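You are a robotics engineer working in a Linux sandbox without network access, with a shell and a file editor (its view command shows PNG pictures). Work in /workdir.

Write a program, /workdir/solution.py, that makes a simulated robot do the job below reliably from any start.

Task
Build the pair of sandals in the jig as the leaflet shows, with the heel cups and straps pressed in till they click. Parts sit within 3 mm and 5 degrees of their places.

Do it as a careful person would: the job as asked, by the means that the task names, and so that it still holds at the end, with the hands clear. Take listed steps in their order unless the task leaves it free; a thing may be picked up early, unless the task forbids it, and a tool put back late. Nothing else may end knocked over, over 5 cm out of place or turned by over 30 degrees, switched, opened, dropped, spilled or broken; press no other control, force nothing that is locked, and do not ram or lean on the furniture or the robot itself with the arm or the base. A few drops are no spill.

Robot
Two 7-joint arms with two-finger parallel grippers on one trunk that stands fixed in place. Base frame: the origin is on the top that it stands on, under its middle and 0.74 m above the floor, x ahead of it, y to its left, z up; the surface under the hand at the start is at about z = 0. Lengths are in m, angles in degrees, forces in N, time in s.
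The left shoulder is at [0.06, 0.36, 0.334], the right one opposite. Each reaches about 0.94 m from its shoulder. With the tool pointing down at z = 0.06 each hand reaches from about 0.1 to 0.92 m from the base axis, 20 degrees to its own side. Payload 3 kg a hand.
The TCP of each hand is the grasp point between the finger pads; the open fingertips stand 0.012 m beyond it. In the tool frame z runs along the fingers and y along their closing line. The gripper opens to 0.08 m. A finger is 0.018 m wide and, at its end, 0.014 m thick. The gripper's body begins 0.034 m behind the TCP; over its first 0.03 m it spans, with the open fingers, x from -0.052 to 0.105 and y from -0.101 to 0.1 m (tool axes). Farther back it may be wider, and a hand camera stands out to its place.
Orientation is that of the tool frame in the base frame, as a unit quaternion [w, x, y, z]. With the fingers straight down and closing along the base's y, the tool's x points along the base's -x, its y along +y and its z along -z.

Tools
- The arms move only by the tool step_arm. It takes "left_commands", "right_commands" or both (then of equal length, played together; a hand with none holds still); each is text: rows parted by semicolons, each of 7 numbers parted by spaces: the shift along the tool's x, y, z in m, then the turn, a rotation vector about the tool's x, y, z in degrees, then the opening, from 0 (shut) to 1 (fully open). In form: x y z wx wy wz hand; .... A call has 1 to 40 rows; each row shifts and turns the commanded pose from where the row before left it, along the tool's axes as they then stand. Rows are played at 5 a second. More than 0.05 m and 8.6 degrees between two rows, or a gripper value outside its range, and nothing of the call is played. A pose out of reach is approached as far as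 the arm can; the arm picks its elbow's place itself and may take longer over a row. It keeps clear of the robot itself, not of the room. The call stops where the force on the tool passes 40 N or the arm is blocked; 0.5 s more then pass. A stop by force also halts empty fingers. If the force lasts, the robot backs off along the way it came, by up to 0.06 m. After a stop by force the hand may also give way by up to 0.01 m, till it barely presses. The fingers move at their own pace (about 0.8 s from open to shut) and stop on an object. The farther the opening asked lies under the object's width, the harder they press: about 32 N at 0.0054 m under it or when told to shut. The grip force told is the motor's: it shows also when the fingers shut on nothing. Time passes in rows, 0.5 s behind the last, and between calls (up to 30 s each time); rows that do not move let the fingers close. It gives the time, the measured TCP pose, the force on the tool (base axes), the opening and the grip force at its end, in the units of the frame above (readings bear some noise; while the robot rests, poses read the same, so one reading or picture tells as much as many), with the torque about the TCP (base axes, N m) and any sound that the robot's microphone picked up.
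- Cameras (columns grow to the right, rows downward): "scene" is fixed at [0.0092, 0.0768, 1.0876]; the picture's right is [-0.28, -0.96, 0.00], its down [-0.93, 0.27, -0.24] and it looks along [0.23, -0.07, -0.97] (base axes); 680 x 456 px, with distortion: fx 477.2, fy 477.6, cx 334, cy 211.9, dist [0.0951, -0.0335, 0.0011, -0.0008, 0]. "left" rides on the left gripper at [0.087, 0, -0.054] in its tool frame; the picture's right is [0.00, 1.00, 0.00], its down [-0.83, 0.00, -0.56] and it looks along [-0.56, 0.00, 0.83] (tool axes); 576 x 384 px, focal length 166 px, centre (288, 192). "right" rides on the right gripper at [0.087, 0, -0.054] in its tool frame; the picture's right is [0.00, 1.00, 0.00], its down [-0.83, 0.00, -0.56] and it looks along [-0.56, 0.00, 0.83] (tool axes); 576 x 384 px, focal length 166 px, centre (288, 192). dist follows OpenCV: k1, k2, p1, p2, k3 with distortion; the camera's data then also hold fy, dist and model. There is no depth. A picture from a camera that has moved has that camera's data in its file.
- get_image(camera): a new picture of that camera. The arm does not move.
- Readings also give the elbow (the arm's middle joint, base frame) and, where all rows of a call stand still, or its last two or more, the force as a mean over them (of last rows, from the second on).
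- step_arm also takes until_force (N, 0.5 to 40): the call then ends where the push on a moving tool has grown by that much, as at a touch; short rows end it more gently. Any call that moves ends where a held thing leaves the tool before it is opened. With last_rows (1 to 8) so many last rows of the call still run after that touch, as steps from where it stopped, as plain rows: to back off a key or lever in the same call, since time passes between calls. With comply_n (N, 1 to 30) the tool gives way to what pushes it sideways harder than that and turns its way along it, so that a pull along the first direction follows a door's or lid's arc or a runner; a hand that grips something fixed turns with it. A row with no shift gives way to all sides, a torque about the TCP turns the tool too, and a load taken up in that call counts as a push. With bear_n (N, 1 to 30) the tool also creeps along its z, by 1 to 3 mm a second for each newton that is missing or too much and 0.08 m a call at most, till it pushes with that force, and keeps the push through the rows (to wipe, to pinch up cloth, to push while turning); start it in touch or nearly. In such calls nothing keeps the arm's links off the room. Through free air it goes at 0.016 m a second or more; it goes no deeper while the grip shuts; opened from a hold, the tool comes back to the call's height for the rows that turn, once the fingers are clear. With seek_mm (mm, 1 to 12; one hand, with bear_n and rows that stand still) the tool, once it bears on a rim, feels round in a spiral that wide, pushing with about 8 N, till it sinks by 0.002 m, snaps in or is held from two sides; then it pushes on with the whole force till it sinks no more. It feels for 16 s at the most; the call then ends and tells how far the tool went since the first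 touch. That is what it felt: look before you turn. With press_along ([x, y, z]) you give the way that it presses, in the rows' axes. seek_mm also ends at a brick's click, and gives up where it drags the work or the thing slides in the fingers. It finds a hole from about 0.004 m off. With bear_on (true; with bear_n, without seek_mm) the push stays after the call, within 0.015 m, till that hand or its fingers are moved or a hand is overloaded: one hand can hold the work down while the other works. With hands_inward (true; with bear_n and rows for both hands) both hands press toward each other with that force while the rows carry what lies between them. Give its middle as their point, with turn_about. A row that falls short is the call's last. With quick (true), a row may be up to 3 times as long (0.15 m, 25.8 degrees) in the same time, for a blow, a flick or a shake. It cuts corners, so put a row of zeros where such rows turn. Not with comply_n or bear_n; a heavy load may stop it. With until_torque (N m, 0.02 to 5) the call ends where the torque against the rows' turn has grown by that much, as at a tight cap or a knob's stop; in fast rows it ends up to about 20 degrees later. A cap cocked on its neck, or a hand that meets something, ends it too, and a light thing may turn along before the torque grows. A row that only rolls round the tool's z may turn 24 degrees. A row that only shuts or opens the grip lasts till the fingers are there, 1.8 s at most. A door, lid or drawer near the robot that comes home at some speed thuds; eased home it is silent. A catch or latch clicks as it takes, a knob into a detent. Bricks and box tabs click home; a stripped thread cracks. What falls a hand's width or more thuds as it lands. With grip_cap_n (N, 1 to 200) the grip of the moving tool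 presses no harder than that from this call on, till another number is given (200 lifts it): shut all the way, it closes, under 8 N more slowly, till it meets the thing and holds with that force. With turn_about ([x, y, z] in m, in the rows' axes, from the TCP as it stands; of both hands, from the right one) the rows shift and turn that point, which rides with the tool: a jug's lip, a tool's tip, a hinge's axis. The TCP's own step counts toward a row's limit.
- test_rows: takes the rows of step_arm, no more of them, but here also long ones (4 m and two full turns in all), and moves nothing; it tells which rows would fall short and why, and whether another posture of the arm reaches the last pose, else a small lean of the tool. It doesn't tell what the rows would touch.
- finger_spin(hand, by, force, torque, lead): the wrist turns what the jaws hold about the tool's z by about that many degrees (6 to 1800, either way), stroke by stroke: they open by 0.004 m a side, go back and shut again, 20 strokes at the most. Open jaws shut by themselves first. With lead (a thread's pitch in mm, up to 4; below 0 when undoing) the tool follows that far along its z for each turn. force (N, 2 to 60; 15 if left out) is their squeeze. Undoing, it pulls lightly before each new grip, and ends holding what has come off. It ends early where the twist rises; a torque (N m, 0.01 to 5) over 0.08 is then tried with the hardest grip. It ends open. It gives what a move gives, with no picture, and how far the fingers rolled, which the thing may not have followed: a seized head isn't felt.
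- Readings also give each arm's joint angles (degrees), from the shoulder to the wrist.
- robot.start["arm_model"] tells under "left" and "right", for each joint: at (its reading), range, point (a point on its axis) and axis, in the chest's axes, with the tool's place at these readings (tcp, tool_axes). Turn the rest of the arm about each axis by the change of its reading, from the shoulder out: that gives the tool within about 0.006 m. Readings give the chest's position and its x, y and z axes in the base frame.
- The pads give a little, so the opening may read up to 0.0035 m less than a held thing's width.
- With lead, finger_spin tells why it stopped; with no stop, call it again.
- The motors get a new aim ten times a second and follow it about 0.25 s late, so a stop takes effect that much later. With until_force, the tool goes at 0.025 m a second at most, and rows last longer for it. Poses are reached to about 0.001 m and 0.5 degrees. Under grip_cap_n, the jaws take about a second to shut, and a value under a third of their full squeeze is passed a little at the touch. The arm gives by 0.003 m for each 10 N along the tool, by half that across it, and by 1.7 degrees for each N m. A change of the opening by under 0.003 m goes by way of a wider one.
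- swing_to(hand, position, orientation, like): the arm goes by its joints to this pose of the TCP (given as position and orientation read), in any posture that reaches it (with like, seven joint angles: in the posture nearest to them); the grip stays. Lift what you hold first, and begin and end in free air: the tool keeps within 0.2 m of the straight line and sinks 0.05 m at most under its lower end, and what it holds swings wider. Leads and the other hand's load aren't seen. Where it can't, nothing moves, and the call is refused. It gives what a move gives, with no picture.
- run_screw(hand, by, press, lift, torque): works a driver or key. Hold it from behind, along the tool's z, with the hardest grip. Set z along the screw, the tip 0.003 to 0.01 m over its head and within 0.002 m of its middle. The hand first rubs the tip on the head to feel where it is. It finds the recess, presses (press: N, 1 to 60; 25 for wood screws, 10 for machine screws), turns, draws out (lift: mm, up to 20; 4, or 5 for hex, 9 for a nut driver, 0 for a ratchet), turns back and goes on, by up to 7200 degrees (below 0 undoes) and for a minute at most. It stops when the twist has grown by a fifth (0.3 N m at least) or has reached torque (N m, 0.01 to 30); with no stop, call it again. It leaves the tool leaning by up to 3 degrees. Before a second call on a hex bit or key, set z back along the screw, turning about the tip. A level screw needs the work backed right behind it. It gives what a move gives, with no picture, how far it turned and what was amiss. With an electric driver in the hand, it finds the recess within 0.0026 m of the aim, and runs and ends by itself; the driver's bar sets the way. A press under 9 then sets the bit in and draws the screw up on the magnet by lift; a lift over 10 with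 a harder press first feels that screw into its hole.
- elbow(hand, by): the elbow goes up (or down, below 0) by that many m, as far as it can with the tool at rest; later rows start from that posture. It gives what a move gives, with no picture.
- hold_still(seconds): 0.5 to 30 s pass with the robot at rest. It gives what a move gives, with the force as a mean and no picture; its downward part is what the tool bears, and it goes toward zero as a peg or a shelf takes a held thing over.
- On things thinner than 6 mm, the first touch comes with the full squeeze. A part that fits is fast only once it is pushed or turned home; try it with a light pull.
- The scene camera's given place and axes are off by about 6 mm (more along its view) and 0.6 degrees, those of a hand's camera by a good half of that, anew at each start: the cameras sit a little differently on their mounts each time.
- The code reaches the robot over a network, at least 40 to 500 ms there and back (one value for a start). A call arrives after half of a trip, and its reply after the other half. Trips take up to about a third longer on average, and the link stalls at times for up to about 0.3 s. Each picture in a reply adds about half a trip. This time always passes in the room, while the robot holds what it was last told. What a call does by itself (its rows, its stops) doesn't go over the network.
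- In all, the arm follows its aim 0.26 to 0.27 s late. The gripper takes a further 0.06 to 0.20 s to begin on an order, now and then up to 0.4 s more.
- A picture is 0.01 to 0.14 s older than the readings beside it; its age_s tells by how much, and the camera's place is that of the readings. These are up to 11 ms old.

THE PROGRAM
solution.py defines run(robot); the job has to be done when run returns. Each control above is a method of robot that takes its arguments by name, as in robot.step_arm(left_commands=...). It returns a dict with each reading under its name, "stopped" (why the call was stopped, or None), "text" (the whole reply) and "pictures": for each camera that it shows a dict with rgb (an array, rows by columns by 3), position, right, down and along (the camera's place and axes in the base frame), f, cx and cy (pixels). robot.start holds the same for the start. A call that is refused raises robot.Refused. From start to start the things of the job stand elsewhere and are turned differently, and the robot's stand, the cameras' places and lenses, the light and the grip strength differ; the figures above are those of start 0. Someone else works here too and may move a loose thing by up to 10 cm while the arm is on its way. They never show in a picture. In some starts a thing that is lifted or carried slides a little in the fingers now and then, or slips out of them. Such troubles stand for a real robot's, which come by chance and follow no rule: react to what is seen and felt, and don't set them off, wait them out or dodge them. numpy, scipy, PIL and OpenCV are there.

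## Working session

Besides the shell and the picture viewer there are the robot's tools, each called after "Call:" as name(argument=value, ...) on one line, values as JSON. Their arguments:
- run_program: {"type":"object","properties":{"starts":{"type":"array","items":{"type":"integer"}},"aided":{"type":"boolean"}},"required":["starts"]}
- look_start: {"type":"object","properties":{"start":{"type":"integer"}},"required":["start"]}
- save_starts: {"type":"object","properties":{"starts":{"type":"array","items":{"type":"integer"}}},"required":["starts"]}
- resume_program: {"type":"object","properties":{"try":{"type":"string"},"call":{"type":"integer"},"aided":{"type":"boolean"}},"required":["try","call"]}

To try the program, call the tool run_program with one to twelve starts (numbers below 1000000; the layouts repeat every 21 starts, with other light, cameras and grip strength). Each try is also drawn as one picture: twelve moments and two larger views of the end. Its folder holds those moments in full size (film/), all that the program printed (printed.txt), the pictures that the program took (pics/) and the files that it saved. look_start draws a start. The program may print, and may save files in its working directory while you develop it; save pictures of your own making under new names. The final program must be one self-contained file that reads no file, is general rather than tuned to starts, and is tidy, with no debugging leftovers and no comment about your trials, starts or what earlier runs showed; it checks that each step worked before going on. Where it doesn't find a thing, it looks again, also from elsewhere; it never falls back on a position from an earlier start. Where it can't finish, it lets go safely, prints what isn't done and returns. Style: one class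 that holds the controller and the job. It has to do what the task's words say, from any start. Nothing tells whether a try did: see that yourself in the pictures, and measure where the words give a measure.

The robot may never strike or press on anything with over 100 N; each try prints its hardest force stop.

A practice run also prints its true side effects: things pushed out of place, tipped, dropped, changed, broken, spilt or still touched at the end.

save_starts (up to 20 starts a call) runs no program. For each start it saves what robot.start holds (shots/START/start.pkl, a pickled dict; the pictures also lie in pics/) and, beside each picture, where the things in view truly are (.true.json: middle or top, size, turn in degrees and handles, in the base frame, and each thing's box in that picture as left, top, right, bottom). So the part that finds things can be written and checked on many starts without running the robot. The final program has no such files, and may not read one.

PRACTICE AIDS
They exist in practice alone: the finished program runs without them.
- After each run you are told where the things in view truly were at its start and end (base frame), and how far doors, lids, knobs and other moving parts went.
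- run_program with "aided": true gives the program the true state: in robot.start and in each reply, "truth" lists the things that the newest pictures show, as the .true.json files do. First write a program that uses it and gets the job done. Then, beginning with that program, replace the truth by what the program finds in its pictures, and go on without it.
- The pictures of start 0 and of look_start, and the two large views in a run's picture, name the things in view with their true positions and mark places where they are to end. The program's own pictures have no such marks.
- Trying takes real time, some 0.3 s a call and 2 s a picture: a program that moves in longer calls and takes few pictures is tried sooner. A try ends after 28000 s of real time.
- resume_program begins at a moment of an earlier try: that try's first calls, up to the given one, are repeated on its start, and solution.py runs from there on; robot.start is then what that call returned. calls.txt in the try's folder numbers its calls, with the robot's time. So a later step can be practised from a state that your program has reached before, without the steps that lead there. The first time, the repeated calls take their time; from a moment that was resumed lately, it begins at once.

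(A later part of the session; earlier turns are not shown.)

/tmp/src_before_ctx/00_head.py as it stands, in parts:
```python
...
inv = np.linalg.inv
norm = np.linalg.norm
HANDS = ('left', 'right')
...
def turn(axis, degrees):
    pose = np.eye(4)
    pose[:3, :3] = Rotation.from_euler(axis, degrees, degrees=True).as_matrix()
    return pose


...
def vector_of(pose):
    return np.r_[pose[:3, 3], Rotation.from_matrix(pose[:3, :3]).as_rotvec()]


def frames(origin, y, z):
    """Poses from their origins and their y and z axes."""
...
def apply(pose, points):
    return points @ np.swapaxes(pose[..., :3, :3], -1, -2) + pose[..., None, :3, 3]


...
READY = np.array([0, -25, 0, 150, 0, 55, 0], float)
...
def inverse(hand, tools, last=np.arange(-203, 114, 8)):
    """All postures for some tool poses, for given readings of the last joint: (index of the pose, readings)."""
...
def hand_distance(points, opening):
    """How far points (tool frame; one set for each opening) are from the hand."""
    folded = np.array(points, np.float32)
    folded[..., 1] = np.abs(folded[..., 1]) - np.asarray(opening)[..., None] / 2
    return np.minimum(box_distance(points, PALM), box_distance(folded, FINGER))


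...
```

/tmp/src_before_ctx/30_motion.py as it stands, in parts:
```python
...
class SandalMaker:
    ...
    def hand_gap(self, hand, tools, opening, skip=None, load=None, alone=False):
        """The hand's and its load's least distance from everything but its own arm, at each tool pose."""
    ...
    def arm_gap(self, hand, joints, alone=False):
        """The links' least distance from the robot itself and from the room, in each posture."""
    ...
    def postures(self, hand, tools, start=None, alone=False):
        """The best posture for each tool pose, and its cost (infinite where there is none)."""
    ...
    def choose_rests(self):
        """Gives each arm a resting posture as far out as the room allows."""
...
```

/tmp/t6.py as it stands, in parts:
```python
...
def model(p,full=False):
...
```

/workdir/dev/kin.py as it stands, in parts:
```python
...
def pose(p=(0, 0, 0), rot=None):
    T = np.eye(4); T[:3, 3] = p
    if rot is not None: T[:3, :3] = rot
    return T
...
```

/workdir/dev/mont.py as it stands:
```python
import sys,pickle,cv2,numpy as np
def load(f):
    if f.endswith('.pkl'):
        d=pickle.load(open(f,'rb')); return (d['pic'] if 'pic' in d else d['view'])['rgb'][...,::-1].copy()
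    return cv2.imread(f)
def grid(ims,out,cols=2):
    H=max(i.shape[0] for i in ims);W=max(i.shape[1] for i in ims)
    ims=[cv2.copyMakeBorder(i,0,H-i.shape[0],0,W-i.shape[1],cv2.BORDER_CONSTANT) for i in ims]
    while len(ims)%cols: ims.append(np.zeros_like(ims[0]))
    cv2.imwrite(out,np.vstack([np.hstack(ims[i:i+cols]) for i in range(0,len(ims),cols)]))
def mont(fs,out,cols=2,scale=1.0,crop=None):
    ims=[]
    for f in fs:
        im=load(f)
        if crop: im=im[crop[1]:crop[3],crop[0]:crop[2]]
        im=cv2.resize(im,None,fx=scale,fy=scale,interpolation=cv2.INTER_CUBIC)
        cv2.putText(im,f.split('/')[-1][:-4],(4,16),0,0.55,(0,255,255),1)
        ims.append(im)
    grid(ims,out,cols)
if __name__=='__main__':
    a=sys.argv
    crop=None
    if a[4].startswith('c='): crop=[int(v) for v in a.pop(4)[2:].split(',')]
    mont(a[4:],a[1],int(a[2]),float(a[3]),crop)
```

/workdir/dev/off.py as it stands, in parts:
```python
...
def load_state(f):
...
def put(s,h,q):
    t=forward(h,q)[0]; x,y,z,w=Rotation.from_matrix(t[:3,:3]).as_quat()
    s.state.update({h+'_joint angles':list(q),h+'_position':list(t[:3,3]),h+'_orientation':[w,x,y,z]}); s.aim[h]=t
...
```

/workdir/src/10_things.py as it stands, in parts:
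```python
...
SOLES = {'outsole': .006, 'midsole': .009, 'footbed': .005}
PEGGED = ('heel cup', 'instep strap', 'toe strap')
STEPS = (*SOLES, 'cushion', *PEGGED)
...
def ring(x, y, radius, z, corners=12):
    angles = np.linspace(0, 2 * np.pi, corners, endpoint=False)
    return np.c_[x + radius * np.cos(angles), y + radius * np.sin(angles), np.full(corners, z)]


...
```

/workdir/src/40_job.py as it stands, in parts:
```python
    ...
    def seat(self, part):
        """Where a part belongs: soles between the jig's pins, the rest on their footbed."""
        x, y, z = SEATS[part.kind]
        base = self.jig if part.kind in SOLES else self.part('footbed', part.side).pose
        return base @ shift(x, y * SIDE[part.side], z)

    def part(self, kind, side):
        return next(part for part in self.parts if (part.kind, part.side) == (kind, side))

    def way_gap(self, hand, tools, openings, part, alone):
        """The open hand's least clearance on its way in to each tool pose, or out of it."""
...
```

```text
  103 c49 f005 fit left footbed 0.8747 doubt 0.2372 moved 552.3 [ 44.6 278.2  17.   -0.   -0.   -0. ]
  103 c49 f006 fit right footbed 0.7718 doubt 0.1886 moved 452.6 [  44.4 -278.1   16.4   -0.    -0.     0.2]
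  103 c49 f007 fit left cushion 0.7137 doubt 3.233 moved 353.8 [-114.4  155.2   19.1    1.3  -14.9    0.7]
  103 c49 f008 fit right cushion 0.7467 doubt 3.578 moved 261 [-115.2 -154.9   16.9    0.1    2.2   -1.8]
  103 c49 f009 fit left instep strap 0.6971 doubt 0.8731 moved 248.1 [-188.6   10.6    9.6  -82.3  -58.8  -81.1]
  103 c49 f010 fit right instep strap 0.5699 doubt 1.181 moved 333.5 [-211.  -342.1   12.1  -72.3   71.6   91.9]
  103 c49 f011 fit left toe strap 0.8193 doubt 0.4613 moved 643.8 [-142.7  474.9   17.8    0.1    0.5 -112.9]
  103 c49 f012 fit right toe strap 0.3036 doubt 1.11 moved 240.3 [-229.3 -245.4   31.3  -90.1   26.5   26.7]
  103 c49 f013 fit right toe strap 0.66 doubt 1.961 moved 234.7 [-226.4 -256.1    9.4  -89.8   -6.5  140.4]
  103 c49 f014 fit left heel cup 0.8072 doubt 0.4219 moved 194.8 [-192.9 -165.7   18.3   -0.     0.    11.3]
  103 c49 f015 fit right heel cup 0.8163 doubt 0.902 moved 496.6 [-185.3  324.5   16.6    0.     1.3  166.4]
  142 c55 f016 fit right heel cup 0.7874 doubt 0.5265 moved 3.443 [-184.2  325.5   19.3    0.2   -0.   166.3]
  151 c60 f017 fit right instep strap 0.7746 doubt 0.5258 moved 10.88 [-210.  -341.9    9.4  -59.6  -73.1  -61.5]
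==== left outsole from call 60
real 700 s, cpu 113 s

start 12: the program ran to its end; ended at 137 s after 57 calls; force stops 0; side effects: none; picture: runs/031_start12/film.png
truly, at the start (base frame, m): left sandal outsole middle [0.412, 0.465, 0.02], turned 0.0 degrees; left sandal midsole middle [0.412, 0.27, 0.022], turned 0.0 degrees; left sandal footbed middle [0.412, 0.368, 0.02], turned 0.0 degrees; heel cushion middle [0.252, 0.245, 0.021], turned -90.0 degrees; right sandal outsole middle [0.412, -0.286, 0.02], turned 0.0 degrees; right sandal midsole middle [0.412, -0.091, 0.022], turned 0.0 degrees; right sandal footbed middle [0.412, -0.188, 0.02], turned 0.0 degrees; heel cushion middle [0.252, -0.065, 0.021], turned -90.0 degrees; instep strap middle [0.18, 0.335, 0.01], turned -130.0 degrees; toe strap middle [0.159, 0.487, 0.023], turned -14.0 degrees; heel cup middle [0.363, -0.385, 0.025], turned -63.0 degrees; instep strap middle [0.191, -0.263, 0.02], turned 0.0 degrees; toe strap middle [0.154, -0.065, 0.023], turned 36.0 degrees; sandal leaflet middle [0.637, 0.09, 0.133], turned -90.0 degrees; sandal jig middle [0.367, 0.09, 0.03], turned -90.0 degrees; sandal board middle [0.367, 0.09, 0.015], turned -90.0 degrees
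truly, at the end (base frame, m): left sandal outsole middle [0.412, 0.465, 0.02], turned 0.0 degrees; left sandal midsole middle [0.412, 0.27, 0.022], turned 0.0 degrees; left sandal footbed middle [0.412, 0.368, 0.02], turned 0.0 degrees; heel cushion middle [0.252, 0.245, 0.021], turned -90.0 degrees; right sandal outsole middle [0.412, -0.286, 0.02], turned 0.0 degrees; right sandal midsole middle [0.412, -0.091, 0.022], turned 0.0 degrees; right sandal footbed middle [0.412, -0.188, 0.02], turned 0.0 degrees; heel cushion middle [0.252, -0.065, 0.021], turned -90.0 degrees; heel cup middle [0.159, 0.142, 0.02], turned -114.0 degrees; instep strap middle [0.18, 0.335, 0.01], turned -130.0 degrees; toe strap middle [0.159, 0.487, 0.023], turned -14.0 degrees; heel cup middle [0.363, -0.385, 0.025], turned -63.0 degrees; instep strap middle [0.191, -0.263, 0.02], turned 0.0 degrees; toe strap middle [0.154, -0.065, 0.023], turned 36.0 degrees; sandal board middle [0.367, 0.09, 0.015], turned -90.0 degrees; sandal jig middle [0.367, 0.09, 0.03], turned -90.0 degrees
   15 c3  jig 0.894 [ 0.3518  0.0699  0.0012 -0.0005 -0.0001 -0.0106]
   25 c7  jig 0.9239 [ 0.3665  0.0871  0.0011 -0.0003 -0.0006  0.0007]
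   93 c47  calibrated [0.8634 0.8327 0.7432 0.868  0.7653 0.4785 0.737  0.8646 0.8844 0.8143 0.7347 0.6619 0.7083 0.8932 0.6309 0.7883 0.     0.     0.     0.8587] [ 0.3669  0.0898 -0.0009 -0.0008 -0.0008  0.0016] [ 0.0026 -0.0027  0.0008 -0.0005 -0.0014 -0.0028] [ 0.0028 -0.0015  0.0041 -0.0018  0.0074 -0.0033]
   93 c47 f001 fit left outsole 0.9038 doubt 0.24 moved 622 [ 45.8 375.7  15.8  -0.   -0.   -0. ]
   93 c47 f002 fit right outsole 0.8202 doubt 0.22 moved 501.8 [  44.5 -375.9   16.     0.     0.    -0.1]
   93 c47 f003 fit left midsole 0.9368 doubt 0.3786 moved 492.9 [ 45.4 180.1  16.7  -0.   -0.   -0. ]
   93 c47 f004 fit right midsole 0.8754 doubt 0.2217 moved 422.1 [  44.6 -180.8   16.8   -0.    -0.    -0.2]
   93 c47 f005 fit left footbed 0.9038 doubt 0.2497 moved 552.5 [ 45.6 277.8  16.6  -0.   -0.   -0.1]
   93 c47 f006 fit right footbed 0.8971 doubt 0.2208 moved 453.4 [  44.6 -278.4   17.     0.     0.    -0. ]
   93 c47 f007 fit left cushion 0.8168 doubt 3.545 moved 351.8 [-114.7  155.3   17.4   -0.     0.1   -0.5]
   93 c47 f008 fit right cushion 0.7735 doubt 3.585 moved 260.9 [-115.1 -154.6   16.7    0.8   -1.1    1.6]
   93 c47 f009 fit left instep strap 0.7976 doubt 0.4004 moved 396.9 [-175.7  246.    10.     1.3  -89.9    0.5]
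   93 c47 f010 fit right instep strap 0.7605 doubt 0.6982 moved 340.9 [-185.5 -353.1   12.    73.4   -0.4  164.1]
   93 c47 f011 fit left toe strap 0.7526 doubt 0.4465 moved 187.6 [-213.1 -154.9   18.6   -0.8   -0.5 -144.3]
   93 c47 f012 fit right toe strap 0.781 doubt 0.4433 moved 516.5 [-208.2  397.7   18.1    0.6   -0.1  166. ]
   93 c47 f013 fit left heel cup 0.8713 doubt 0.4263 moved 242.3 [-201.6   49.6   21.1  -13.1  -90.3  -24.5]
   93 c47 f014 fit right heel cup 0.857 doubt 0.4339 moved 557.8 [  -4.9 -475.    17.     0.3    0.2  -63.4]
  129 c52 f015 fit left instep strap 0.7736 doubt 0.5083 moved 1.145 [-175.6  246.    10.6    0.8  -89.5    0.9]
  137 c57 f016 fit right instep strap 0.7215 doubt 0.5635 moved 0.6344 [-185.8 -352.6   12.     0.3   48.5   -0.3]
==== left outsole from call 57
real 693 s, cpu 113 s

start 14: the program ran to its end; ended at 186 s after 77 calls; force stops 0; side effects: none; picture: runs/031_start14/film.png
truly, at the start (base frame, m): left sandal outsole middle [0.412, 0.265, 0.02], turned 0.0 degrees; left sandal midsole middle [0.412, 0.07, 0.022], turned 0.0 degrees; left sandal footbed middle [0.412, 0.168, 0.02], turned 0.0 degrees; heel cushion middle [0.252, 0.045, 0.021], turned -90.0 degrees; right sandal outsole middle [0.412, -0.485, 0.02], turned 0.0 degrees; right sandal midsole middle [0.412, -0.29, 0.022], turned 0.0 degrees; right sandal footbed middle [0.412, -0.388, 0.02], turned 0.0 degrees; heel cushion middle [0.252, -0.265, 0.021], turned -90.0 degrees; heel cup middle [0.152, 0.081, 0.025], turned -148.0 degrees; instep strap middle [0.183, -0.071, 0.01], turned -86.0 degrees; toe strap middle [0.214, 0.355, 0.023], turned 114.0 degrees; heel cup middle [0.194, -0.202, 0.025], turned 142.0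 degrees; instep strap middle [0.239, -0.565, 0.03], turned -41.0 degrees; toe strap middle [0.178, -0.544, 0.023], turned 11.0 degrees; sandal leaflet middle [0.637, -0.11, 0.133], turned -90.0 degrees; sandal jig middle [0.367, -0.11, 0.03], turned -90.0 degrees
truly, at the end (base frame, m): left sandal outsole middle [0.412, 0.265, 0.02], turned 0.0 degrees; left sandal midsole middle [0.412, 0.07, 0.022], turned 0.0 degrees; left sandal footbed middle [0.412, 0.168, 0.02], turned 0.0 degrees; heel cushion middle [0.252, 0.045, 0.021], turned -90.0 degrees; right sandal outsole middle [0.412, -0.485, 0.02], turned 0.0 degrees; right sandal midsole middle [0.412, -0.29, 0.022], turned 0.0 degrees; right sandal footbed middle [0.412, -0.388, 0.02], turned 0.0 degrees; heel cushion middle [0.252, -0.265, 0.021], turned -90.0 degrees; heel cup middle [0.152, 0.081, 0.025], turned -148.0 degrees; instep strap middle [0.183, -0.071, 0.01], turned -86.0 degrees; toe strap middle [0.214, 0.355, 0.023], turned 114.0 degrees; heel cup middle [0.194, -0.202, 0.025], turned 142.0 degrees; instep strap middle [0.239, -0.565, 0.03], turned -41.0 degrees; toe strap middle [0.178, -0.544, 0.023], turned 11.0 degrees; white sock tub middle [0.267, 0.582, 0.023], turned -90.0 degrees; wooden linen tray middle [0.077, 0.582, 0.023], turned -90.0 degrees
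   14 c3  jig 0.5116 [ 0.3733 -0.1115  0.0005 -0.     -0.     -0.0078]
   30 c8  jig 0.9173 [ 0.3708 -0.1118 -0.0025 -0.     -0.0001 -0.0102]
  112 c51  calibrated [0.904  0.8098 0.7536 0.7963 0.7119 0.8969 0.8784 0.8405 0.6785 0.7703 0.5192 0.8235 0.     0.9029 0.9162 0.8096 0.4934 0.8816 0.7408 0.867 ] [ 0.3674 -0.1099 -0.001   0.0014  0.0002 -0.0005] [-0.0027 -0.0023 -0.002  -0.0018  0.0018 -0.0093] [-0.0021 -0.0011 -0.0031 -0.0001 -0.0039 -0.0011]
  112 c51 f001 fit left outsole 0.8388 doubt 0.2585 moved 491.4 [ 45.4 375.6  15.1   0.    0.   -0.1]
  112 c51 f002 fit right outsole 0.8725 doubt 0.2422 moved 637.8 [  45.4 -376.1   16.3    0.     0.     0. ]
  112 c51 f003 fit left midsole 0.9347 doubt 0.375 moved 419 [ 45.1 180.7  16.5  -0.   -0.   -0.1]
  112 c51 f004 fit right midsole 0.896 doubt 0.1806 moved 504.9 [  45.2 -180.7   17.     0.    -0.     0. ]
  112 c51 f005 fit left footbed 0.923 doubt 0.2231 moved 445.9 [ 45.2 277.9  15.8  -0.   -0.   -0.1]
  112 c51 f006 fit right footbed 0.892 doubt 0.1801 moved 566.7 [  45.2 -278.3   16.9    0.    -0.    -0. ]
  112 c51 f007 fit left cushion 0.7832 doubt 3.574 moved 257.3 [-115.   155.4   16.4    1.1    1.3   -0.7]
  112 c51 f008 fit right cushion 0.8245 doubt 3.529 moved 366.7 [-115.  -154.9   16.8    2.4    0.5    3.4]
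  112 c51 f009 fit left instep strap 0.7843 doubt 1.06 moved 632.1 [-128.3 -454.6   18.4    1.4    0.2  139.5]
  112 c51 f010 fit right instep strap 0.7032 doubt 0.5636 moved 234 [-189.5   49.2   10.2   46.6   79.4  -47.2]
  112 c51 f011 fit left toe strap 0.4243 doubt 1.521 moved 447.6 [-151.8  477.4   22.4    5.6  -47.7  106.8]
  112 c51 f012 fit left toe strap 0.7099 doubt 1.124 moved 576.1 [-188.8 -434.4   17.7   -0.2   -0.    10.6]
  112 c51 f013 fit right toe strap 0.4243 doubt 1.521 moved 447.6 [-151.8  477.4   22.4    5.6  -47.7  106.8]
  112 c51 f014 fit left heel cup 0.8416 doubt 0.3472 moved 318.7 [-173.4  -91.3   17.4    0.     0.   141.5]
  112 c51 f015 fit right heel cup 0.8492 doubt 0.6457 moved 212.2 [-215.   190.3   18.    -0.4   -0.2 -147. ]
UNKNOWN right toe strap
  176 c73 f016 fit right toe strap 0.7028 doubt 0.967 moved 428.8 [-153.1  465.4   17.2   -1.2    0.5  114.4]
  185 c77 f017 fit right toe strap 0.7652 doubt 0.6633 moved 1.263 [-153.   465.3   18.1   -0.1   -0.1  -65.6]
==== left outsole from call 77
real 735 s, cpu 124 s

start 15: the program ran to its end; ended at 178 s after 68 calls; force stops 0; side effects: none; picture: runs/031_start15/film.png
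truly, at the start (base frame, m): left sandal outsole middle [0.412, 0.365, 0.02], turned 0.0 degrees; left sandal midsole middle [0.412, 0.17, 0.022], turned 0.0 degrees; left sandal footbed middle [0.412, 0.268, 0.02], turned 0.0 degrees; heel cushion middle [0.252, 0.145, 0.021], turned -90.0 degrees; right sandal outsole middle [0.412, -0.385, 0.02], turned 0.0 degrees; right sandal midsole middle [0.412, -0.19, 0.022], turned 0.0 degrees; right sandal footbed middle [0.412, -0.288, 0.02], turned 0.0 degrees; heel cushion middle [0.252, -0.165, 0.021], turned -90.0 degrees; heel cup middle [0.181, 0.403, 0.025], turned 119.0 degrees; instep strap middle [0.201, 0.48, 0.01], turned -32.0 degrees; heel cup middle [0.183, -0.29, 0.02], turned 71.0 degrees; instep strap middle [0.176, -0.112, 0.01], turned -63.0 degrees; toe strap middle [0.181, -0.178, 0.023], turned -30.0 degrees; sandal leaflet middle [0.637, -0.01, 0.133], turned -90.0 degrees; sandal jig middle [0.367, -0.01, 0.03], turned -90.0 degrees; sandal board middle [0.367, -0.01, 0.015], turned -90.0 degrees
truly, at the end (base frame, m): left sandal outsole middle [0.412, 0.365, 0.02], turned 0.0 degrees; left sandal midsole middle [0.412, 0.17, 0.022], turned 0.0 degrees; left sandal footbed middle [0.412, 0.268, 0.02], turned 0.0 degrees; heel cushion middle [0.252, 0.145, 0.021], turned -90.0 degrees; right sandal outsole middle [0.412, -0.385, 0.02], turned 0.0 degrees; right sandal midsole middle [0.412, -0.19, 0.022], turned 0.0 degrees; right sandal footbed middle [0.412, -0.288, 0.02], turned 0.0 degrees; heel cushion middle [0.252, -0.165, 0.021], turned -90.0 degrees; heel cup middle [0.181, 0.403, 0.025], turned 119.0 degrees; instep strap middle [0.201, 0.48, 0.01], turned -32.0 degrees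; toe strap middle [0.164, 0.262, 0.023], turned -42.0 degrees; heel cup middle [0.183, -0.29, 0.02], turned 71.0 degrees; instep strap middle [0.176, -0.112, 0.01], turned -63.0 degrees; toe strap middle [0.181, -0.178, 0.023], turned -30.0 degrees; sandal board middle [0.367, -0.01, 0.015], turned -90.0 degrees; sandal jig middle [0.367, -0.01, 0.03], turned -90.0 degrees
   14 c3  jig 0.8264 [ 0.3766 -0.0269  0.0008 -0.0005 -0.0001  0.0111]
   25 c7  jig 0.8992 [ 0.3673 -0.0109 -0.0007 -0.0008 -0.0011 -0.0003]
  115 c51  calibrated [0.9157 0.8144 0.7671 0.8744 0.8953 0.92   0.8161 0.8698 0.7981 0.7745 0.7362 0.8054 0.7143 0.     0.905  0.8762 0.2564 0.8661 0.7288 0.8727] [ 0.3672 -0.0104 -0.0009  0.     -0.0003  0.0002] [ 0.0016  0.0009  0.0001  0.005  -0.0047 -0.006 ] [-0.0057  0.0031 -0.0015 -0.0035  0.0048 -0.0001]
  115 c51 f001 fit left outsole 0.8315 doubt 0.2819 moved 550.9 [ 45.  375.4  16.4   0.    0.   -0.1]
  115 c51 f002 fit right outsole 0.8787 doubt 0.2758 moved 565.1 [  44.9 -375.9   16.5    0.     0.    -0. ]
  115 c51 f003 fit left midsole 0.9294 doubt 0.4002 moved 446.1 [ 44.8 180.6  17.1  -0.   -0.    0. ]
  115 c51 f004 fit right midsole 0.9305 doubt 0.2047 moved 454.7 [  44.9 -180.9   17.     0.    -0.    -0. ]
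  115 c51 f005 fit left footbed 0.9167 doubt 0.2237 moved 491.5 [ 44.8 277.9  17.   -0.   -0.    0. ]
  115 c51 f006 fit right footbed 0.9073 doubt 0.2287 moved 503.4 [  44.8 -278.2   16.9   -0.    -0.    -0. ]
  115 c51 f007 fit left cushion 0.8185 doubt 3.339 moved 291.1 [-115.2  155.2   16.8   -0.1    0.2    1. ]
  115 c51 f008 fit right cushion 0.7757 doubt 3.717 moved 301.9 [-115.3 -154.9   17.1   -1.6    0.4    1. ]
  115 c51 f009 fit left instep strap 0.6932 doubt 0.5374 moved 247.2 [-196.4  -91.7   10.3   88.3  -53.8   89. ]
  115 c51 f010 fit right instep strap 0.7327 doubt 0.4659 moved 531.2 [-157.3  484.1    9.5  -25.4  -86.3  -25.8]
  115 c51 f011 fit left toe strap 0.6502 doubt 1.415 moved 321.8 [-203.2  272.1   18.7   -1.1   -3.5  137.6]
  115 c51 f012 fit right toe strap 0.6666 doubt 0.6115 moved 272.1 [-186.1 -167.9   18.9    0.3    0.7  149.8]
  115 c51 f013 fit left heel cup 0.8698 doubt 0.6179 moved 484.9 [-187.4  413.4   17.4    0.4    0.5  119.8]
  115 c51 f014 fit right heel cup 0.8606 doubt 0.491 moved 394.1 [-191.1 -277.4   20.2  115.2  -11.9  112.7]
  154 c56 f015 fit left heel cup 0.7969 doubt 0.5707 moved 2.244 [-186.5  413.2   18.9   -0.7    0.9  119.8]
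  164 c61 f016 fit right heel cup 0.8469 doubt 0.6078 moved 0.3517 [-191.1 -277.6   20.3  115.4  -11.6  112.4]
  177 c68 f017 fit left toe strap 0.6954 doubt 0.8709 moved 1.914 [-203.3  272.1   18.5    0.1    0.3  -42.1]
==== left outsole from call 68
real 717 s, cpu 112 s

start 16: the program ran to its end; ended at 150 s after 54 calls; force stops 0; side effects: none; picture: runs/031_start16/film.png
truly, at the start (base frame, m): left sandal outsole middle [0.412, 0.415, 0.02], turned 0.0 degrees; left sandal midsole middle [0.412, 0.22, 0.022], turned 0.0 degrees; left sandal footbed middle [0.412, 0.318, 0.02], turned 0.0 degrees; heel cushion middle [0.252, 0.195, 0.021], turned -90.0 degrees; right sandal outsole middle [0.412, -0.335, 0.02], turned 0.0 degrees; right sandal midsole middle [0.412, -0.14, 0.022], turned 0.0 degrees; right sandal footbed middle [0.412, -0.238, 0.02], turned 0.0 degrees; heel cushion middle [0.252, -0.115, 0.021], turned -90.0 degrees; heel cup middle [0.176, 0.157, 0.025], turned 166.0 degrees; instep strap middle [0.165, 0.058, 0.01], turned 87.0 degrees; toe strap middle [0.183, 0.383, 0.023], turned 34.0 degrees; heel cup middle [0.443, -0.416, 0.025], turned 113.0 degrees; instep strap middle [0.224, -0.395, 0.011], turned -122.0 degrees; toe strap middle [0.149, -0.164, 0.023], turned -54.0 degrees; sandal leaflet middle [0.641, -0.013, 0.133], turned -88.0 degrees; sandal jig middle [0.367, 0.04, 0.03], turned -90.0 degrees
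truly, at the end (base frame, m): left sandal outsole middle [0.412, 0.415, 0.02], turned 0.0 degrees; left sandal midsole middle [0.412, 0.22, 0.022], turned 0.0 degrees; left sandal footbed middle [0.412, 0.318, 0.02], turned 0.0 degrees; heel cushion middle [0.252, 0.195, 0.021], turned -90.0 degrees; right sandal outsole middle [0.412, -0.335, 0.02], turned 0.0 degrees; right sandal midsole middle [0.412, -0.14, 0.022], turned 0.0 degrees; right sandal footbed middle [0.412, -0.238, 0.02], turned 0.0 degrees; heel cushion middle [0.252, -0.115, 0.021], turned -90.0 degrees; heel cup middle [0.176, 0.157, 0.025], turned 166.0 degrees; instep strap middle [0.165, 0.058, 0.01], turned 87.0 degrees; toe strap middle [0.183, 0.383, 0.023], turned 34.0 degrees; heel cup middle [0.443, -0.416, 0.025], turned 113.0 degrees; instep strap middle [0.224, -0.395, 0.011], turned -122.0 degrees; toe strap middle [0.149, -0.164, 0.023], turned -54.0 degrees; wooden linen tray middle [0.077, 0.732, 0.023], turned -90.0 degrees; sandal board middle [0.367, 0.04, 0.015], turned -90.0 degrees
   14 c3  jig 0.736 [ 0.3555  0.0448  0.0007 -0.     -0.0001  0.0017]
   24 c7  jig 0.8856 [ 0.369   0.044   0.0021  0.0011 -0.0004  0.0024]
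  110 c49  calibrated [0.9116 0.7783 0.8697 0.8471 0.8791 0.8902 0.8959 0.8506 0.8708 0.8446 0.8378 0.3454 0.     0.     0.7856 0.9243 0.816  0.8608 0.6663 0.8663] [ 0.3665  0.0399 -0.0008  0.0003  0.0012 -0.0013] [-0.0012  0.0006  0.0037 -0.0049 -0.008   0.0029] [-0.0005 -0.0002  0.0049  0.002  -0.0022  0.0014]
  110 c49 f001 fit left outsole 0.7012 doubt 0.288 moved 585 [ 44.4 375.3  15.4  -0.   -0.   -0.1]
  110 c49 f002 fit right outsole 0.8918 doubt 0.2425 moved 531.4 [  45.5 -375.5   16.5    0.     0.     0. ]
  110 c49 f003 fit left midsole 0.8307 doubt 0.2425 moved 467.2 [ 44.7 180.7  17.4  -0.    0.   -0. ]
  110 c49 f004 fit right midsole 0.9274 doubt 0.1841 moved 435.2 [  45.1 -180.4   16.9   -0.    -0.    -0. ]
  110 c49 f005 fit left footbed 0.8279 doubt 0.215 moved 520.6 [ 44.7 278.1  17.1  -0.   -0.   -0.2]
  110 c49 f006 fit right footbed 0.917 doubt 0.2195 moved 475.7 [  45.4 -277.8   16.8    0.     0.     0. ]
  110 c49 f007 fit left cushion 0.8481 doubt 3.459 moved 277 [-115.1 -154.9   16.7   -0.7    1.4   -2.1]
  110 c49 f008 fit right cushion 0.7672 doubt 3.646 moved 318.9 [-115.1  155.2   16.8    0.1   -0.1    0.2]
  110 c49 f009 fit left instep strap 0.7838 doubt 0.8783 moved 477.3 [-137.1 -424.7   11.7   49.5  -81.2   49. ]
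  110 c49 f010 fit right instep strap 0.5783 doubt 0.8915 moved 206.7 [-201.7   30.    15.1   70.5   77.9  -80.2]
  110 c49 f011 fit left toe strap 0.6524 doubt 0.4985 moved 442.8 [-184.2  342.8   18.8    0.1   -0.5   33.9]
  110 c49 f012 fit right toe strap 0.7916 doubt 0.4514 moved 252.5 [-218.  -203.8   18.3    0.4   -0.1  -54.4]
  110 c49 f013 fit left heel cup 0.8061 doubt 0.379 moved 277.5 [-192.1  117.2   17.9   -0.9    0.6  166.4]
  110 c49 f014 fit right heel cup 0.8398 doubt 0.4904 moved 640.4 [  76.3 -454.7   18.3   -0.5    0.1  113.5]
  149 c54 f015 fit left toe strap 0.6626 doubt 0.7666 moved 1.382 [-184.7  342.5   17.9    0.5   -0.4   33.7]
==== left outsole from call 54
real 687 s, cpu 111 s
```

```bash
cd /workdir; export OMP_NUM_THREADS=1 OPENBLAS_NUM_THREADS=1; cat > dev/cases.py <<'EOF'
exec(open('dev/off.py').read())
STATES={int(f.split('start')[1].split('/')[0]):f for f in sorted(glob.glob('runs/026_*/state_*.pkl')+glob.glob('runs/03[12]_*/state_*.pkl'),key=lambda f:-int(f[:-4].split('_')[-1]))}
def cases(starts,kinds=PEGGED):
    for st in starts:
        s=load_state(STATES[st]); s.choose_rests()
        for h in HANDS: put(s,h,s.rests[h])
        for kind in STEPS:
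            pair=[s.part(kind,side) for side in HANDS]
            if kind not in SOLES and all(part.known for part in pair) and pair[0].pose[1, 3] < pair[1].pose[1, 3]:
                pair[0].side, pair[1].side = HANDS[::-1]
            for p in pair:
                if p.known and kind in kinds: yield st,s,p
                p.pose=s.seat(p); p.known=True; p.pressed=True
def footdist(p):
    mid=apply(p.pose,p.model.middle[None])[0]; return min(norm(mid[:2]-(.06,.36*k)) for k in (1,-1))
EOF
cat > /tmp/g1.py <<'EOF'
exec(open('dev/cases.py').read())
def feasible(s,p,hand,tools,op):
    gaps=s.way_gap(hand,tools,op,p,True); clear=np.flatnonzero(gaps>.001)
    return np.isfinite(s.postures(hand,tools[clear],READY,True)[1]).sum()
for st,s,p in cases(sorted(STATES)[int(sys.argv[1])::2]):
    g=p.model.grasps; n=[feasible(s,p,h,p.pose@g.tools,g.openings) for h in HANDS]
    if sum(n)<8: print(st,p.side,p.kind,np.round(vector_of(p.pose)*[1e3,1e3,1e3,57.3,57.3,57.3]),'up %.2f'%p.pose[2,2],'foot %.0f'%(1e3*footdist(p)),'jig y %.2f'%s.jig[1,3],n,flush=True)
EOF
python3 /tmp/g1.py 0 > /tmp/o1.txt & python3 /tmp/g1.py 1 > /tmp/o2.txt; wait; cat /tmp/o1.txt /tmp/o2.txt | sort -n
```

```text
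0 left instep strap [176. 260.   8.   6. -89.   5.] up 0.02 foot 140 jig y -0.11 [np.int64(0), np.int64(0)]
0 right heel cup [ 190. -341.   18.   21.    6.  108.] up 0.95 foot 136 jig y -0.11 [np.int64(0), np.int64(0)]
1 right toe strap [ 191. -347.   18.   -0.    0.   -5.] up 1.00 foot 132 jig y -0.01 [np.int64(0), np.int64(0)]
2 left toe strap [ 185. -412.   12.   13.   75.  -10.] up 0.25 foot 149 jig y -0.01 [np.int64(0), np.int64(0)]
2 right instep strap [ 170. -216.    9.   30.   86.  -30.] up 0.00 foot 182 jig y -0.01 [np.int64(0), np.int64(0)]
3 left toe strap [199. 342.  17.   0.  -1. -23.] up 1.00 foot 140 jig y -0.11 [np.int64(0), np.int64(0)]
3 right toe strap [ 148. -451.   18.   -0.    1.  -59.] up 1.00 foot 126 jig y -0.11 [np.int64(0), np.int64(0)]
4 left heel cup [155. 451.  14.   1.   2.  47.] up 1.00 foot 132 jig y 0.09 [np.int64(0), np.int64(0)]
6 left heel cup [186. 308.  17.  -0.   0. -50.] up 1.00 foot 136 jig y -0.01 [np.int64(0), np.int64(0)]
8 right heel cup [ 189. -289.   17.   -1.    0.   20.] up 1.00 foot 147 jig y -0.01 [np.int64(2), np.int64(1)]
9 left instep strap [166. 261.   8. -59.  74.  60.] up 0.02 foot 136 jig y -0.06 [np.int64(0), np.int64(0)]
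10 left toe strap [177. 290.   9.  63. -73.  64.] up -0.00 foot 142 jig y -0.11 [np.int64(1), np.int64(1)]
10 right toe strap [ 165. -483.   17.   -0.   -0.  -52.] up 1.00 foot 162 jig y -0.11 [np.int64(0), np.int64(0)]
11 left heel cup [183. 415.  18.   0.   0. 166.] up 1.00 foot 135 jig y 0.09 [np.int64(0), np.int64(0)]
11 right instep strap [ 157. -252.    9.  -60.  -73.  -61.] up 0.03 foot 158 jig y 0.09 [np.int64(0), np.int64(0)]
12 left instep strap [191. 335.   9.   1. -89.   1.] up 0.01 foot 113 jig y 0.09 [np.int64(0), np.int64(0)]
12 right instep strap [ 182. -263.   11.    0.   48.   -0.] up 0.66 foot 168 jig y 0.09 [np.int64(0), np.int64(0)]
13 left toe strap [189. 299.  26. 173.  43.   1.] up -1.00 foot 143 jig y 0.09 [np.int64(0), np.int64(0)]
15 left heel cup [181. 403.  18.  -1.   1. 120.] up 1.00 foot 128 jig y -0.01 [np.int64(0), np.int64(0)]
15 left toe strap [164. 262.  18.   0.   0. -42.] up 1.00 foot 143 jig y -0.01 [np.int64(0), np.int64(0)]
15 right heel cup [ 176. -288.   19.  115.  -12.  112.] up -0.00 foot 147 jig y -0.01 [np.int64(0), np.int64(0)]
16 left toe strap [182. 383.  17.   1.  -0.  34.] up 1.00 foot 124 jig y 0.04 [np.int64(0), np.int64(0)]
16 right instep strap [ 229. -385.   11.   49.  -81.   49.] up -0.02 foot 165 jig y 0.04 [np.int64(1), np.int64(6)]
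19 left toe strap [ 110. -196.   18.    0.   -0.   69.] up 1.00 foot 172 jig y -0.01 [np.int64(0), np.int64(1)]
```

```bash
cd /workdir; export OMP_NUM_THREADS=1 OPENBLAS_NUM_THREADS=1; cat > /tmp/g2.py <<'EOF'
exec(open('dev/cases.py').read())
HARD={0:[(176,260),(190,-341)],1:[(191,-347)],2:[(185,-412),(170,-216)],3:[(199,342),(148,-451)],4:[(155,451)],6:[(186,308)],8:[(189,-289)],9:[(166,261)],10:[(177,290),(165,-483)],11:[(183,415),(157,-252)],12:[(191,335),(182,-263)],13:[(189,299)],15:[(181,403),(164,262),(176,-288)],16:[(182,383),(229,-385)],19:[(110,-196)]}
def hard(starts):
    for st,s,p in cases(starts):
        if min(norm(p.pose[:2,3]*1e3-np.array(HARD[st]),axis=1))<4: yield st,s,p
def nudges(v):
    P=np.tile(np.eye(4),(len(v),1,1)); P[:,:3,3]=v[:,:3]; P[:,:3,:3]=Rotation.from_rotvec(v[:,3:]).as_matrix(); return P
def peg_seeds(model):
    out=[]
    for tip in model.tips:
        for c in ring(0,0,1,0,8)[:4]:
            for a in np.radians(np.arange(0,360,15)):
                way=np.array([0,0,1.])*np.cos(a)+np.cross(c,(0,0,1))*np.sin(a)
                for f in (0,180): out.append(frames(tip+(0,0,.006)-way*.006,c,way)@turn('z',f))
    return np.reshape(out,(-1,4,4))
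LIM=np.array([.009,0,.007,.3,.2,.3])
def tight(s,part,hand,rng,gens=7):
    model=part.model; g=model.grasps; ps=peg_seeds(model)
    seeds=np.concatenate([g.tools,ps]); W=np.r_[g.widths,np.full(len(ps),.0046)]
    parent=np.flatnonzero((part.pose@seeds)[:,2,2]<-.2); off=np.zeros((len(parent),6))
    for gen in range(gens):
        grips=seeds[parent]@nudges(off); local=np.float32(apply(inv(grips),model.fine[::2]))
        bite=np.minimum(.009-np.abs(local[...,0]),np.minimum(.012-local[...,2],local[...,2]+.01))
        held=(bite>0)&(np.abs(local[...,1])<W[parent,None]/2+.008)
        lo,hi=np.where(held,local[...,1],1).min(1),np.where(held,local[...,1],-1).max(1)
        ok=(hi>lo)&(hi-lo<W[parent]+.005)
        parent,off,grips,local,bite,held,lo,hi=(a[ok] for a in (parent,off,grips,local,bite,held,lo,hi))
        grips[:,:3,3]+=grips[:,:3,1]*((lo+hi)/2)[:,None]; local[...,1]-=((lo+hi)/2)[:,None]; op=hi-lo+.008
        bite=np.where(held,bite,0).max(1)
        own=np.min([hand_distance(local[:,::2]+np.float32((0,0,b)),op).min(1) for b in (0,.01,.025)],0)
        tools=part.pose@grips
        env=s.hand_gap(hand,tools,op,part,alone=True)
        sc=np.minimum(np.minimum(env,own),bite-.002)
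        top=np.argsort(-sc)[:250]; parent,off,grips,tools,op,sc,env,own,bite=(a[top] for a in (parent,off,grips,tools,op,sc,env,own,bite))
        env=np.minimum(env,s.way_gap(hand,tools,op,part,True))
        idx,q=inverse(hand,tools); arm=np.full(len(tools),-.2)
        if len(idx): np.maximum.at(arm,idx,s.arm_gap(hand,q,True))
        sc=np.minimum(np.minimum(sc,env),np.minimum(arm-.005,(arm-.005)/4))
        o=np.argsort(-sc); b=o[0]
        res=(sc[b]*1e3,env[b]*1e3,own[b]*1e3,bite[b]*1e3,arm[b]*1e3,op[b]*1e3,parent[b]>=len(g.tools),*tools[b,:3,2])
        # keep a few per parent
        keep=[];cnt={}
        for i in o:
            if cnt.get(parent[i],0)<3 and len(keep)<50: keep.append(i); cnt[parent[i]]=cnt.get(parent[i],0)+1
        parent=np.tile(parent[keep],10); off=np.tile(off[keep],(10,1)); noise=rng.normal(0,1,off.shape)*LIM*.5*.75**gen; noise[:len(keep)]=0
        off=np.clip(off+noise,-LIM,LIM)
    return np.array(res)
if __name__=='__main__':
  for st,s,p in hard(sorted(HARD)[int(sys.argv[1])::2]):
    t=time.time(); r=[tight(s,p,h,np.random.default_rng(0)) for h in HANDS]; k=int(r[1][0]>r[0][0])
    print(st,p.kind,np.round(p.pose[:2,3]*1e3),'up %.1f foot %.0f'%(p.pose[2,2],1e3*footdist(p)),HANDS[k],np.round(r[k],1),'other %.1f'%r[1-k][0],'%.0fs'%(time.time()-t),flush=True)
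EOF
python3 /tmp/g2.py 0 > /tmp/o1.txt & python3 /tmp/g2.py 1 > /tmp/o2.txt; wait; echo "score env own bite arm opening peg z"; cat /tmp/o1.txt /tmp/o2.txt | sort -n | tr -s ' '
```

```text
score env own bite arm opening peg z
0 heel cup [ 190. -341.] up 0.9 foot 136 left [ 4. 7.6 4. 8.7 52.8 18.4 0. -0.6 0.1 -0.8] other 4.0 8s
0 instep strap [176. 260.] up 0.0 foot 140 right [ 4.2 4.7 4.2 7.5 48. 16.6 0. -0.4 -0. -0.9] other 4.0 9s
1 toe strap [ 191. -347.] up 1.0 foot 132 left [ 3.1 3.1 3.3 9. 49.9 76.7 0. -0.4 -0.1 -0.9] other 2.9 10s
2 instep strap [ 170. -216.] up 0.0 foot 182 right [ 3.9 4.1 3.9 7.2 41.5 15.4 0. -0.1 -0. -1. ] other 3.8 13s
2 toe strap [ 185. -412.] up 0.2 foot 149 right [ 4. 4.9 4. 7.5 27.2 16.4 0. -0.2 0.1 -1. ] other -2.3 7s
3 toe strap [ 148. -451.] up 1.0 foot 126 right [ 4. 4.1 4. 6.2 35.8 28.9 0. -0.6 -0. -0.8] other 1.5 7s
3 toe strap [199. 342.] up 1.0 foot 140 left [ 4.6 10.1 4.6 6.8 30.1 29.7 0. -0.5 -0.6 -0.6] other 4.2 9s
4 heel cup [155. 451.] up 1.0 foot 132 left [ 4.5 5.9 4.6 9. 23.1 57.6 0. -0.3 -0.7 -0.7] other -10.7 7s
6 heel cup [186. 308.] up 1.0 foot 136 right [ 4.2 4.6 4.2 8.8 62. 17. 0. -0.5 0.2 -0.9] other 4.0 11s
8 heel cup [ 189. -289.] up 1.0 foot 147 right [ 4.9 5.7 4.9 8.7 38.2 16.8 0. -0.6 -0. -0.8] other 4.7 10s
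9 instep strap [166. 261.] up 0.0 foot 136 right [ 2. 2.2 3.5 4. 39.3 14.2 1. -0.1 0.5 -0.9] other 1.6 11s
10 toe strap [ 165. -483.] up 1.0 foot 162 right [ 5. 9.5 5. 8.8 37.3 78.4 0. -0. 0.2 -1. ] other 2.4 7s
10 toe strap [177. 290.] up -0.0 foot 142 right [ 4.1 4.4 4.1 7.7 23.5 12.2 0. -0.2 0.1 -1. ] other 4.0 9s
11 heel cup [183. 415.] up 1.0 foot 135 left [ 3.9 4.6 3.9 8.9 28.8 55.8 0. -0.7 -0.1 -0.7] other 2.8 6s
11 instep strap [ 157. -252.] up 0.0 foot 158 left [ 4. 4.8 4. 8. 51.6 13.5 0. -0.4 -0. -0.9] other 4.0 11s
12 instep strap [ 182. -263.] up 0.7 foot 168 left [ 4.2 5.9 4.2 8.9 36.2 67.1 0. -0.2 -0.1 -1. ] other 4.1 10s
12 instep strap [191. 335.] up 0.0 foot 113 right [ 2.3 2.3 3.5 7.8 40.6 16.1 0. -0.3 0.1 -0.9] other 2.1 7s
13 toe strap [189. 299.] up -1.0 foot 143 right [ 4.3 8.1 4.3 7. 32.5 12.7 1. -0.1 0.8 -0.6] other 4.3 11s
15 heel cup [ 176. -288.] up -0.0 foot 147 right [ 4.1 4.5 4.1 8.1 44.5 17. 1. -0.6 -0.1 -0.8] other 4.0 9s
15 heel cup [181. 403.] up 1.0 foot 128 right [ 3.3 4. 3.3 7.8 19.3 17.1 0. -0.5 -0. -0.9] other 0.0 6s
15 toe strap [164. 262.] up 1.0 foot 143 right [ 4.9 7.7 4.9 8.5 46.5 78.3 0. -0.2 0.3 -0.9] other 4.3 11s
16 instep strap [ 229. -385.] up -0.0 foot 165 right [ 4. 4.6 4. 8.3 28.2 13.6 0. -0.1 0.1 -1. ] other 4.0 7s
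16 toe strap [182. 383.] up 1.0 foot 124 left [ 3.3 3.9 3.8 5.3 27. 32.4 0. -0.6 0.5 -0.7] other 3.2 9s
19 toe strap [ 110. -196.] up 1.0 foot 172 right [ 4.3 7.6 4.3 6.7 39.6 30.7 0. 0.5 -0.3 -0.8] other 4.2 16s
```

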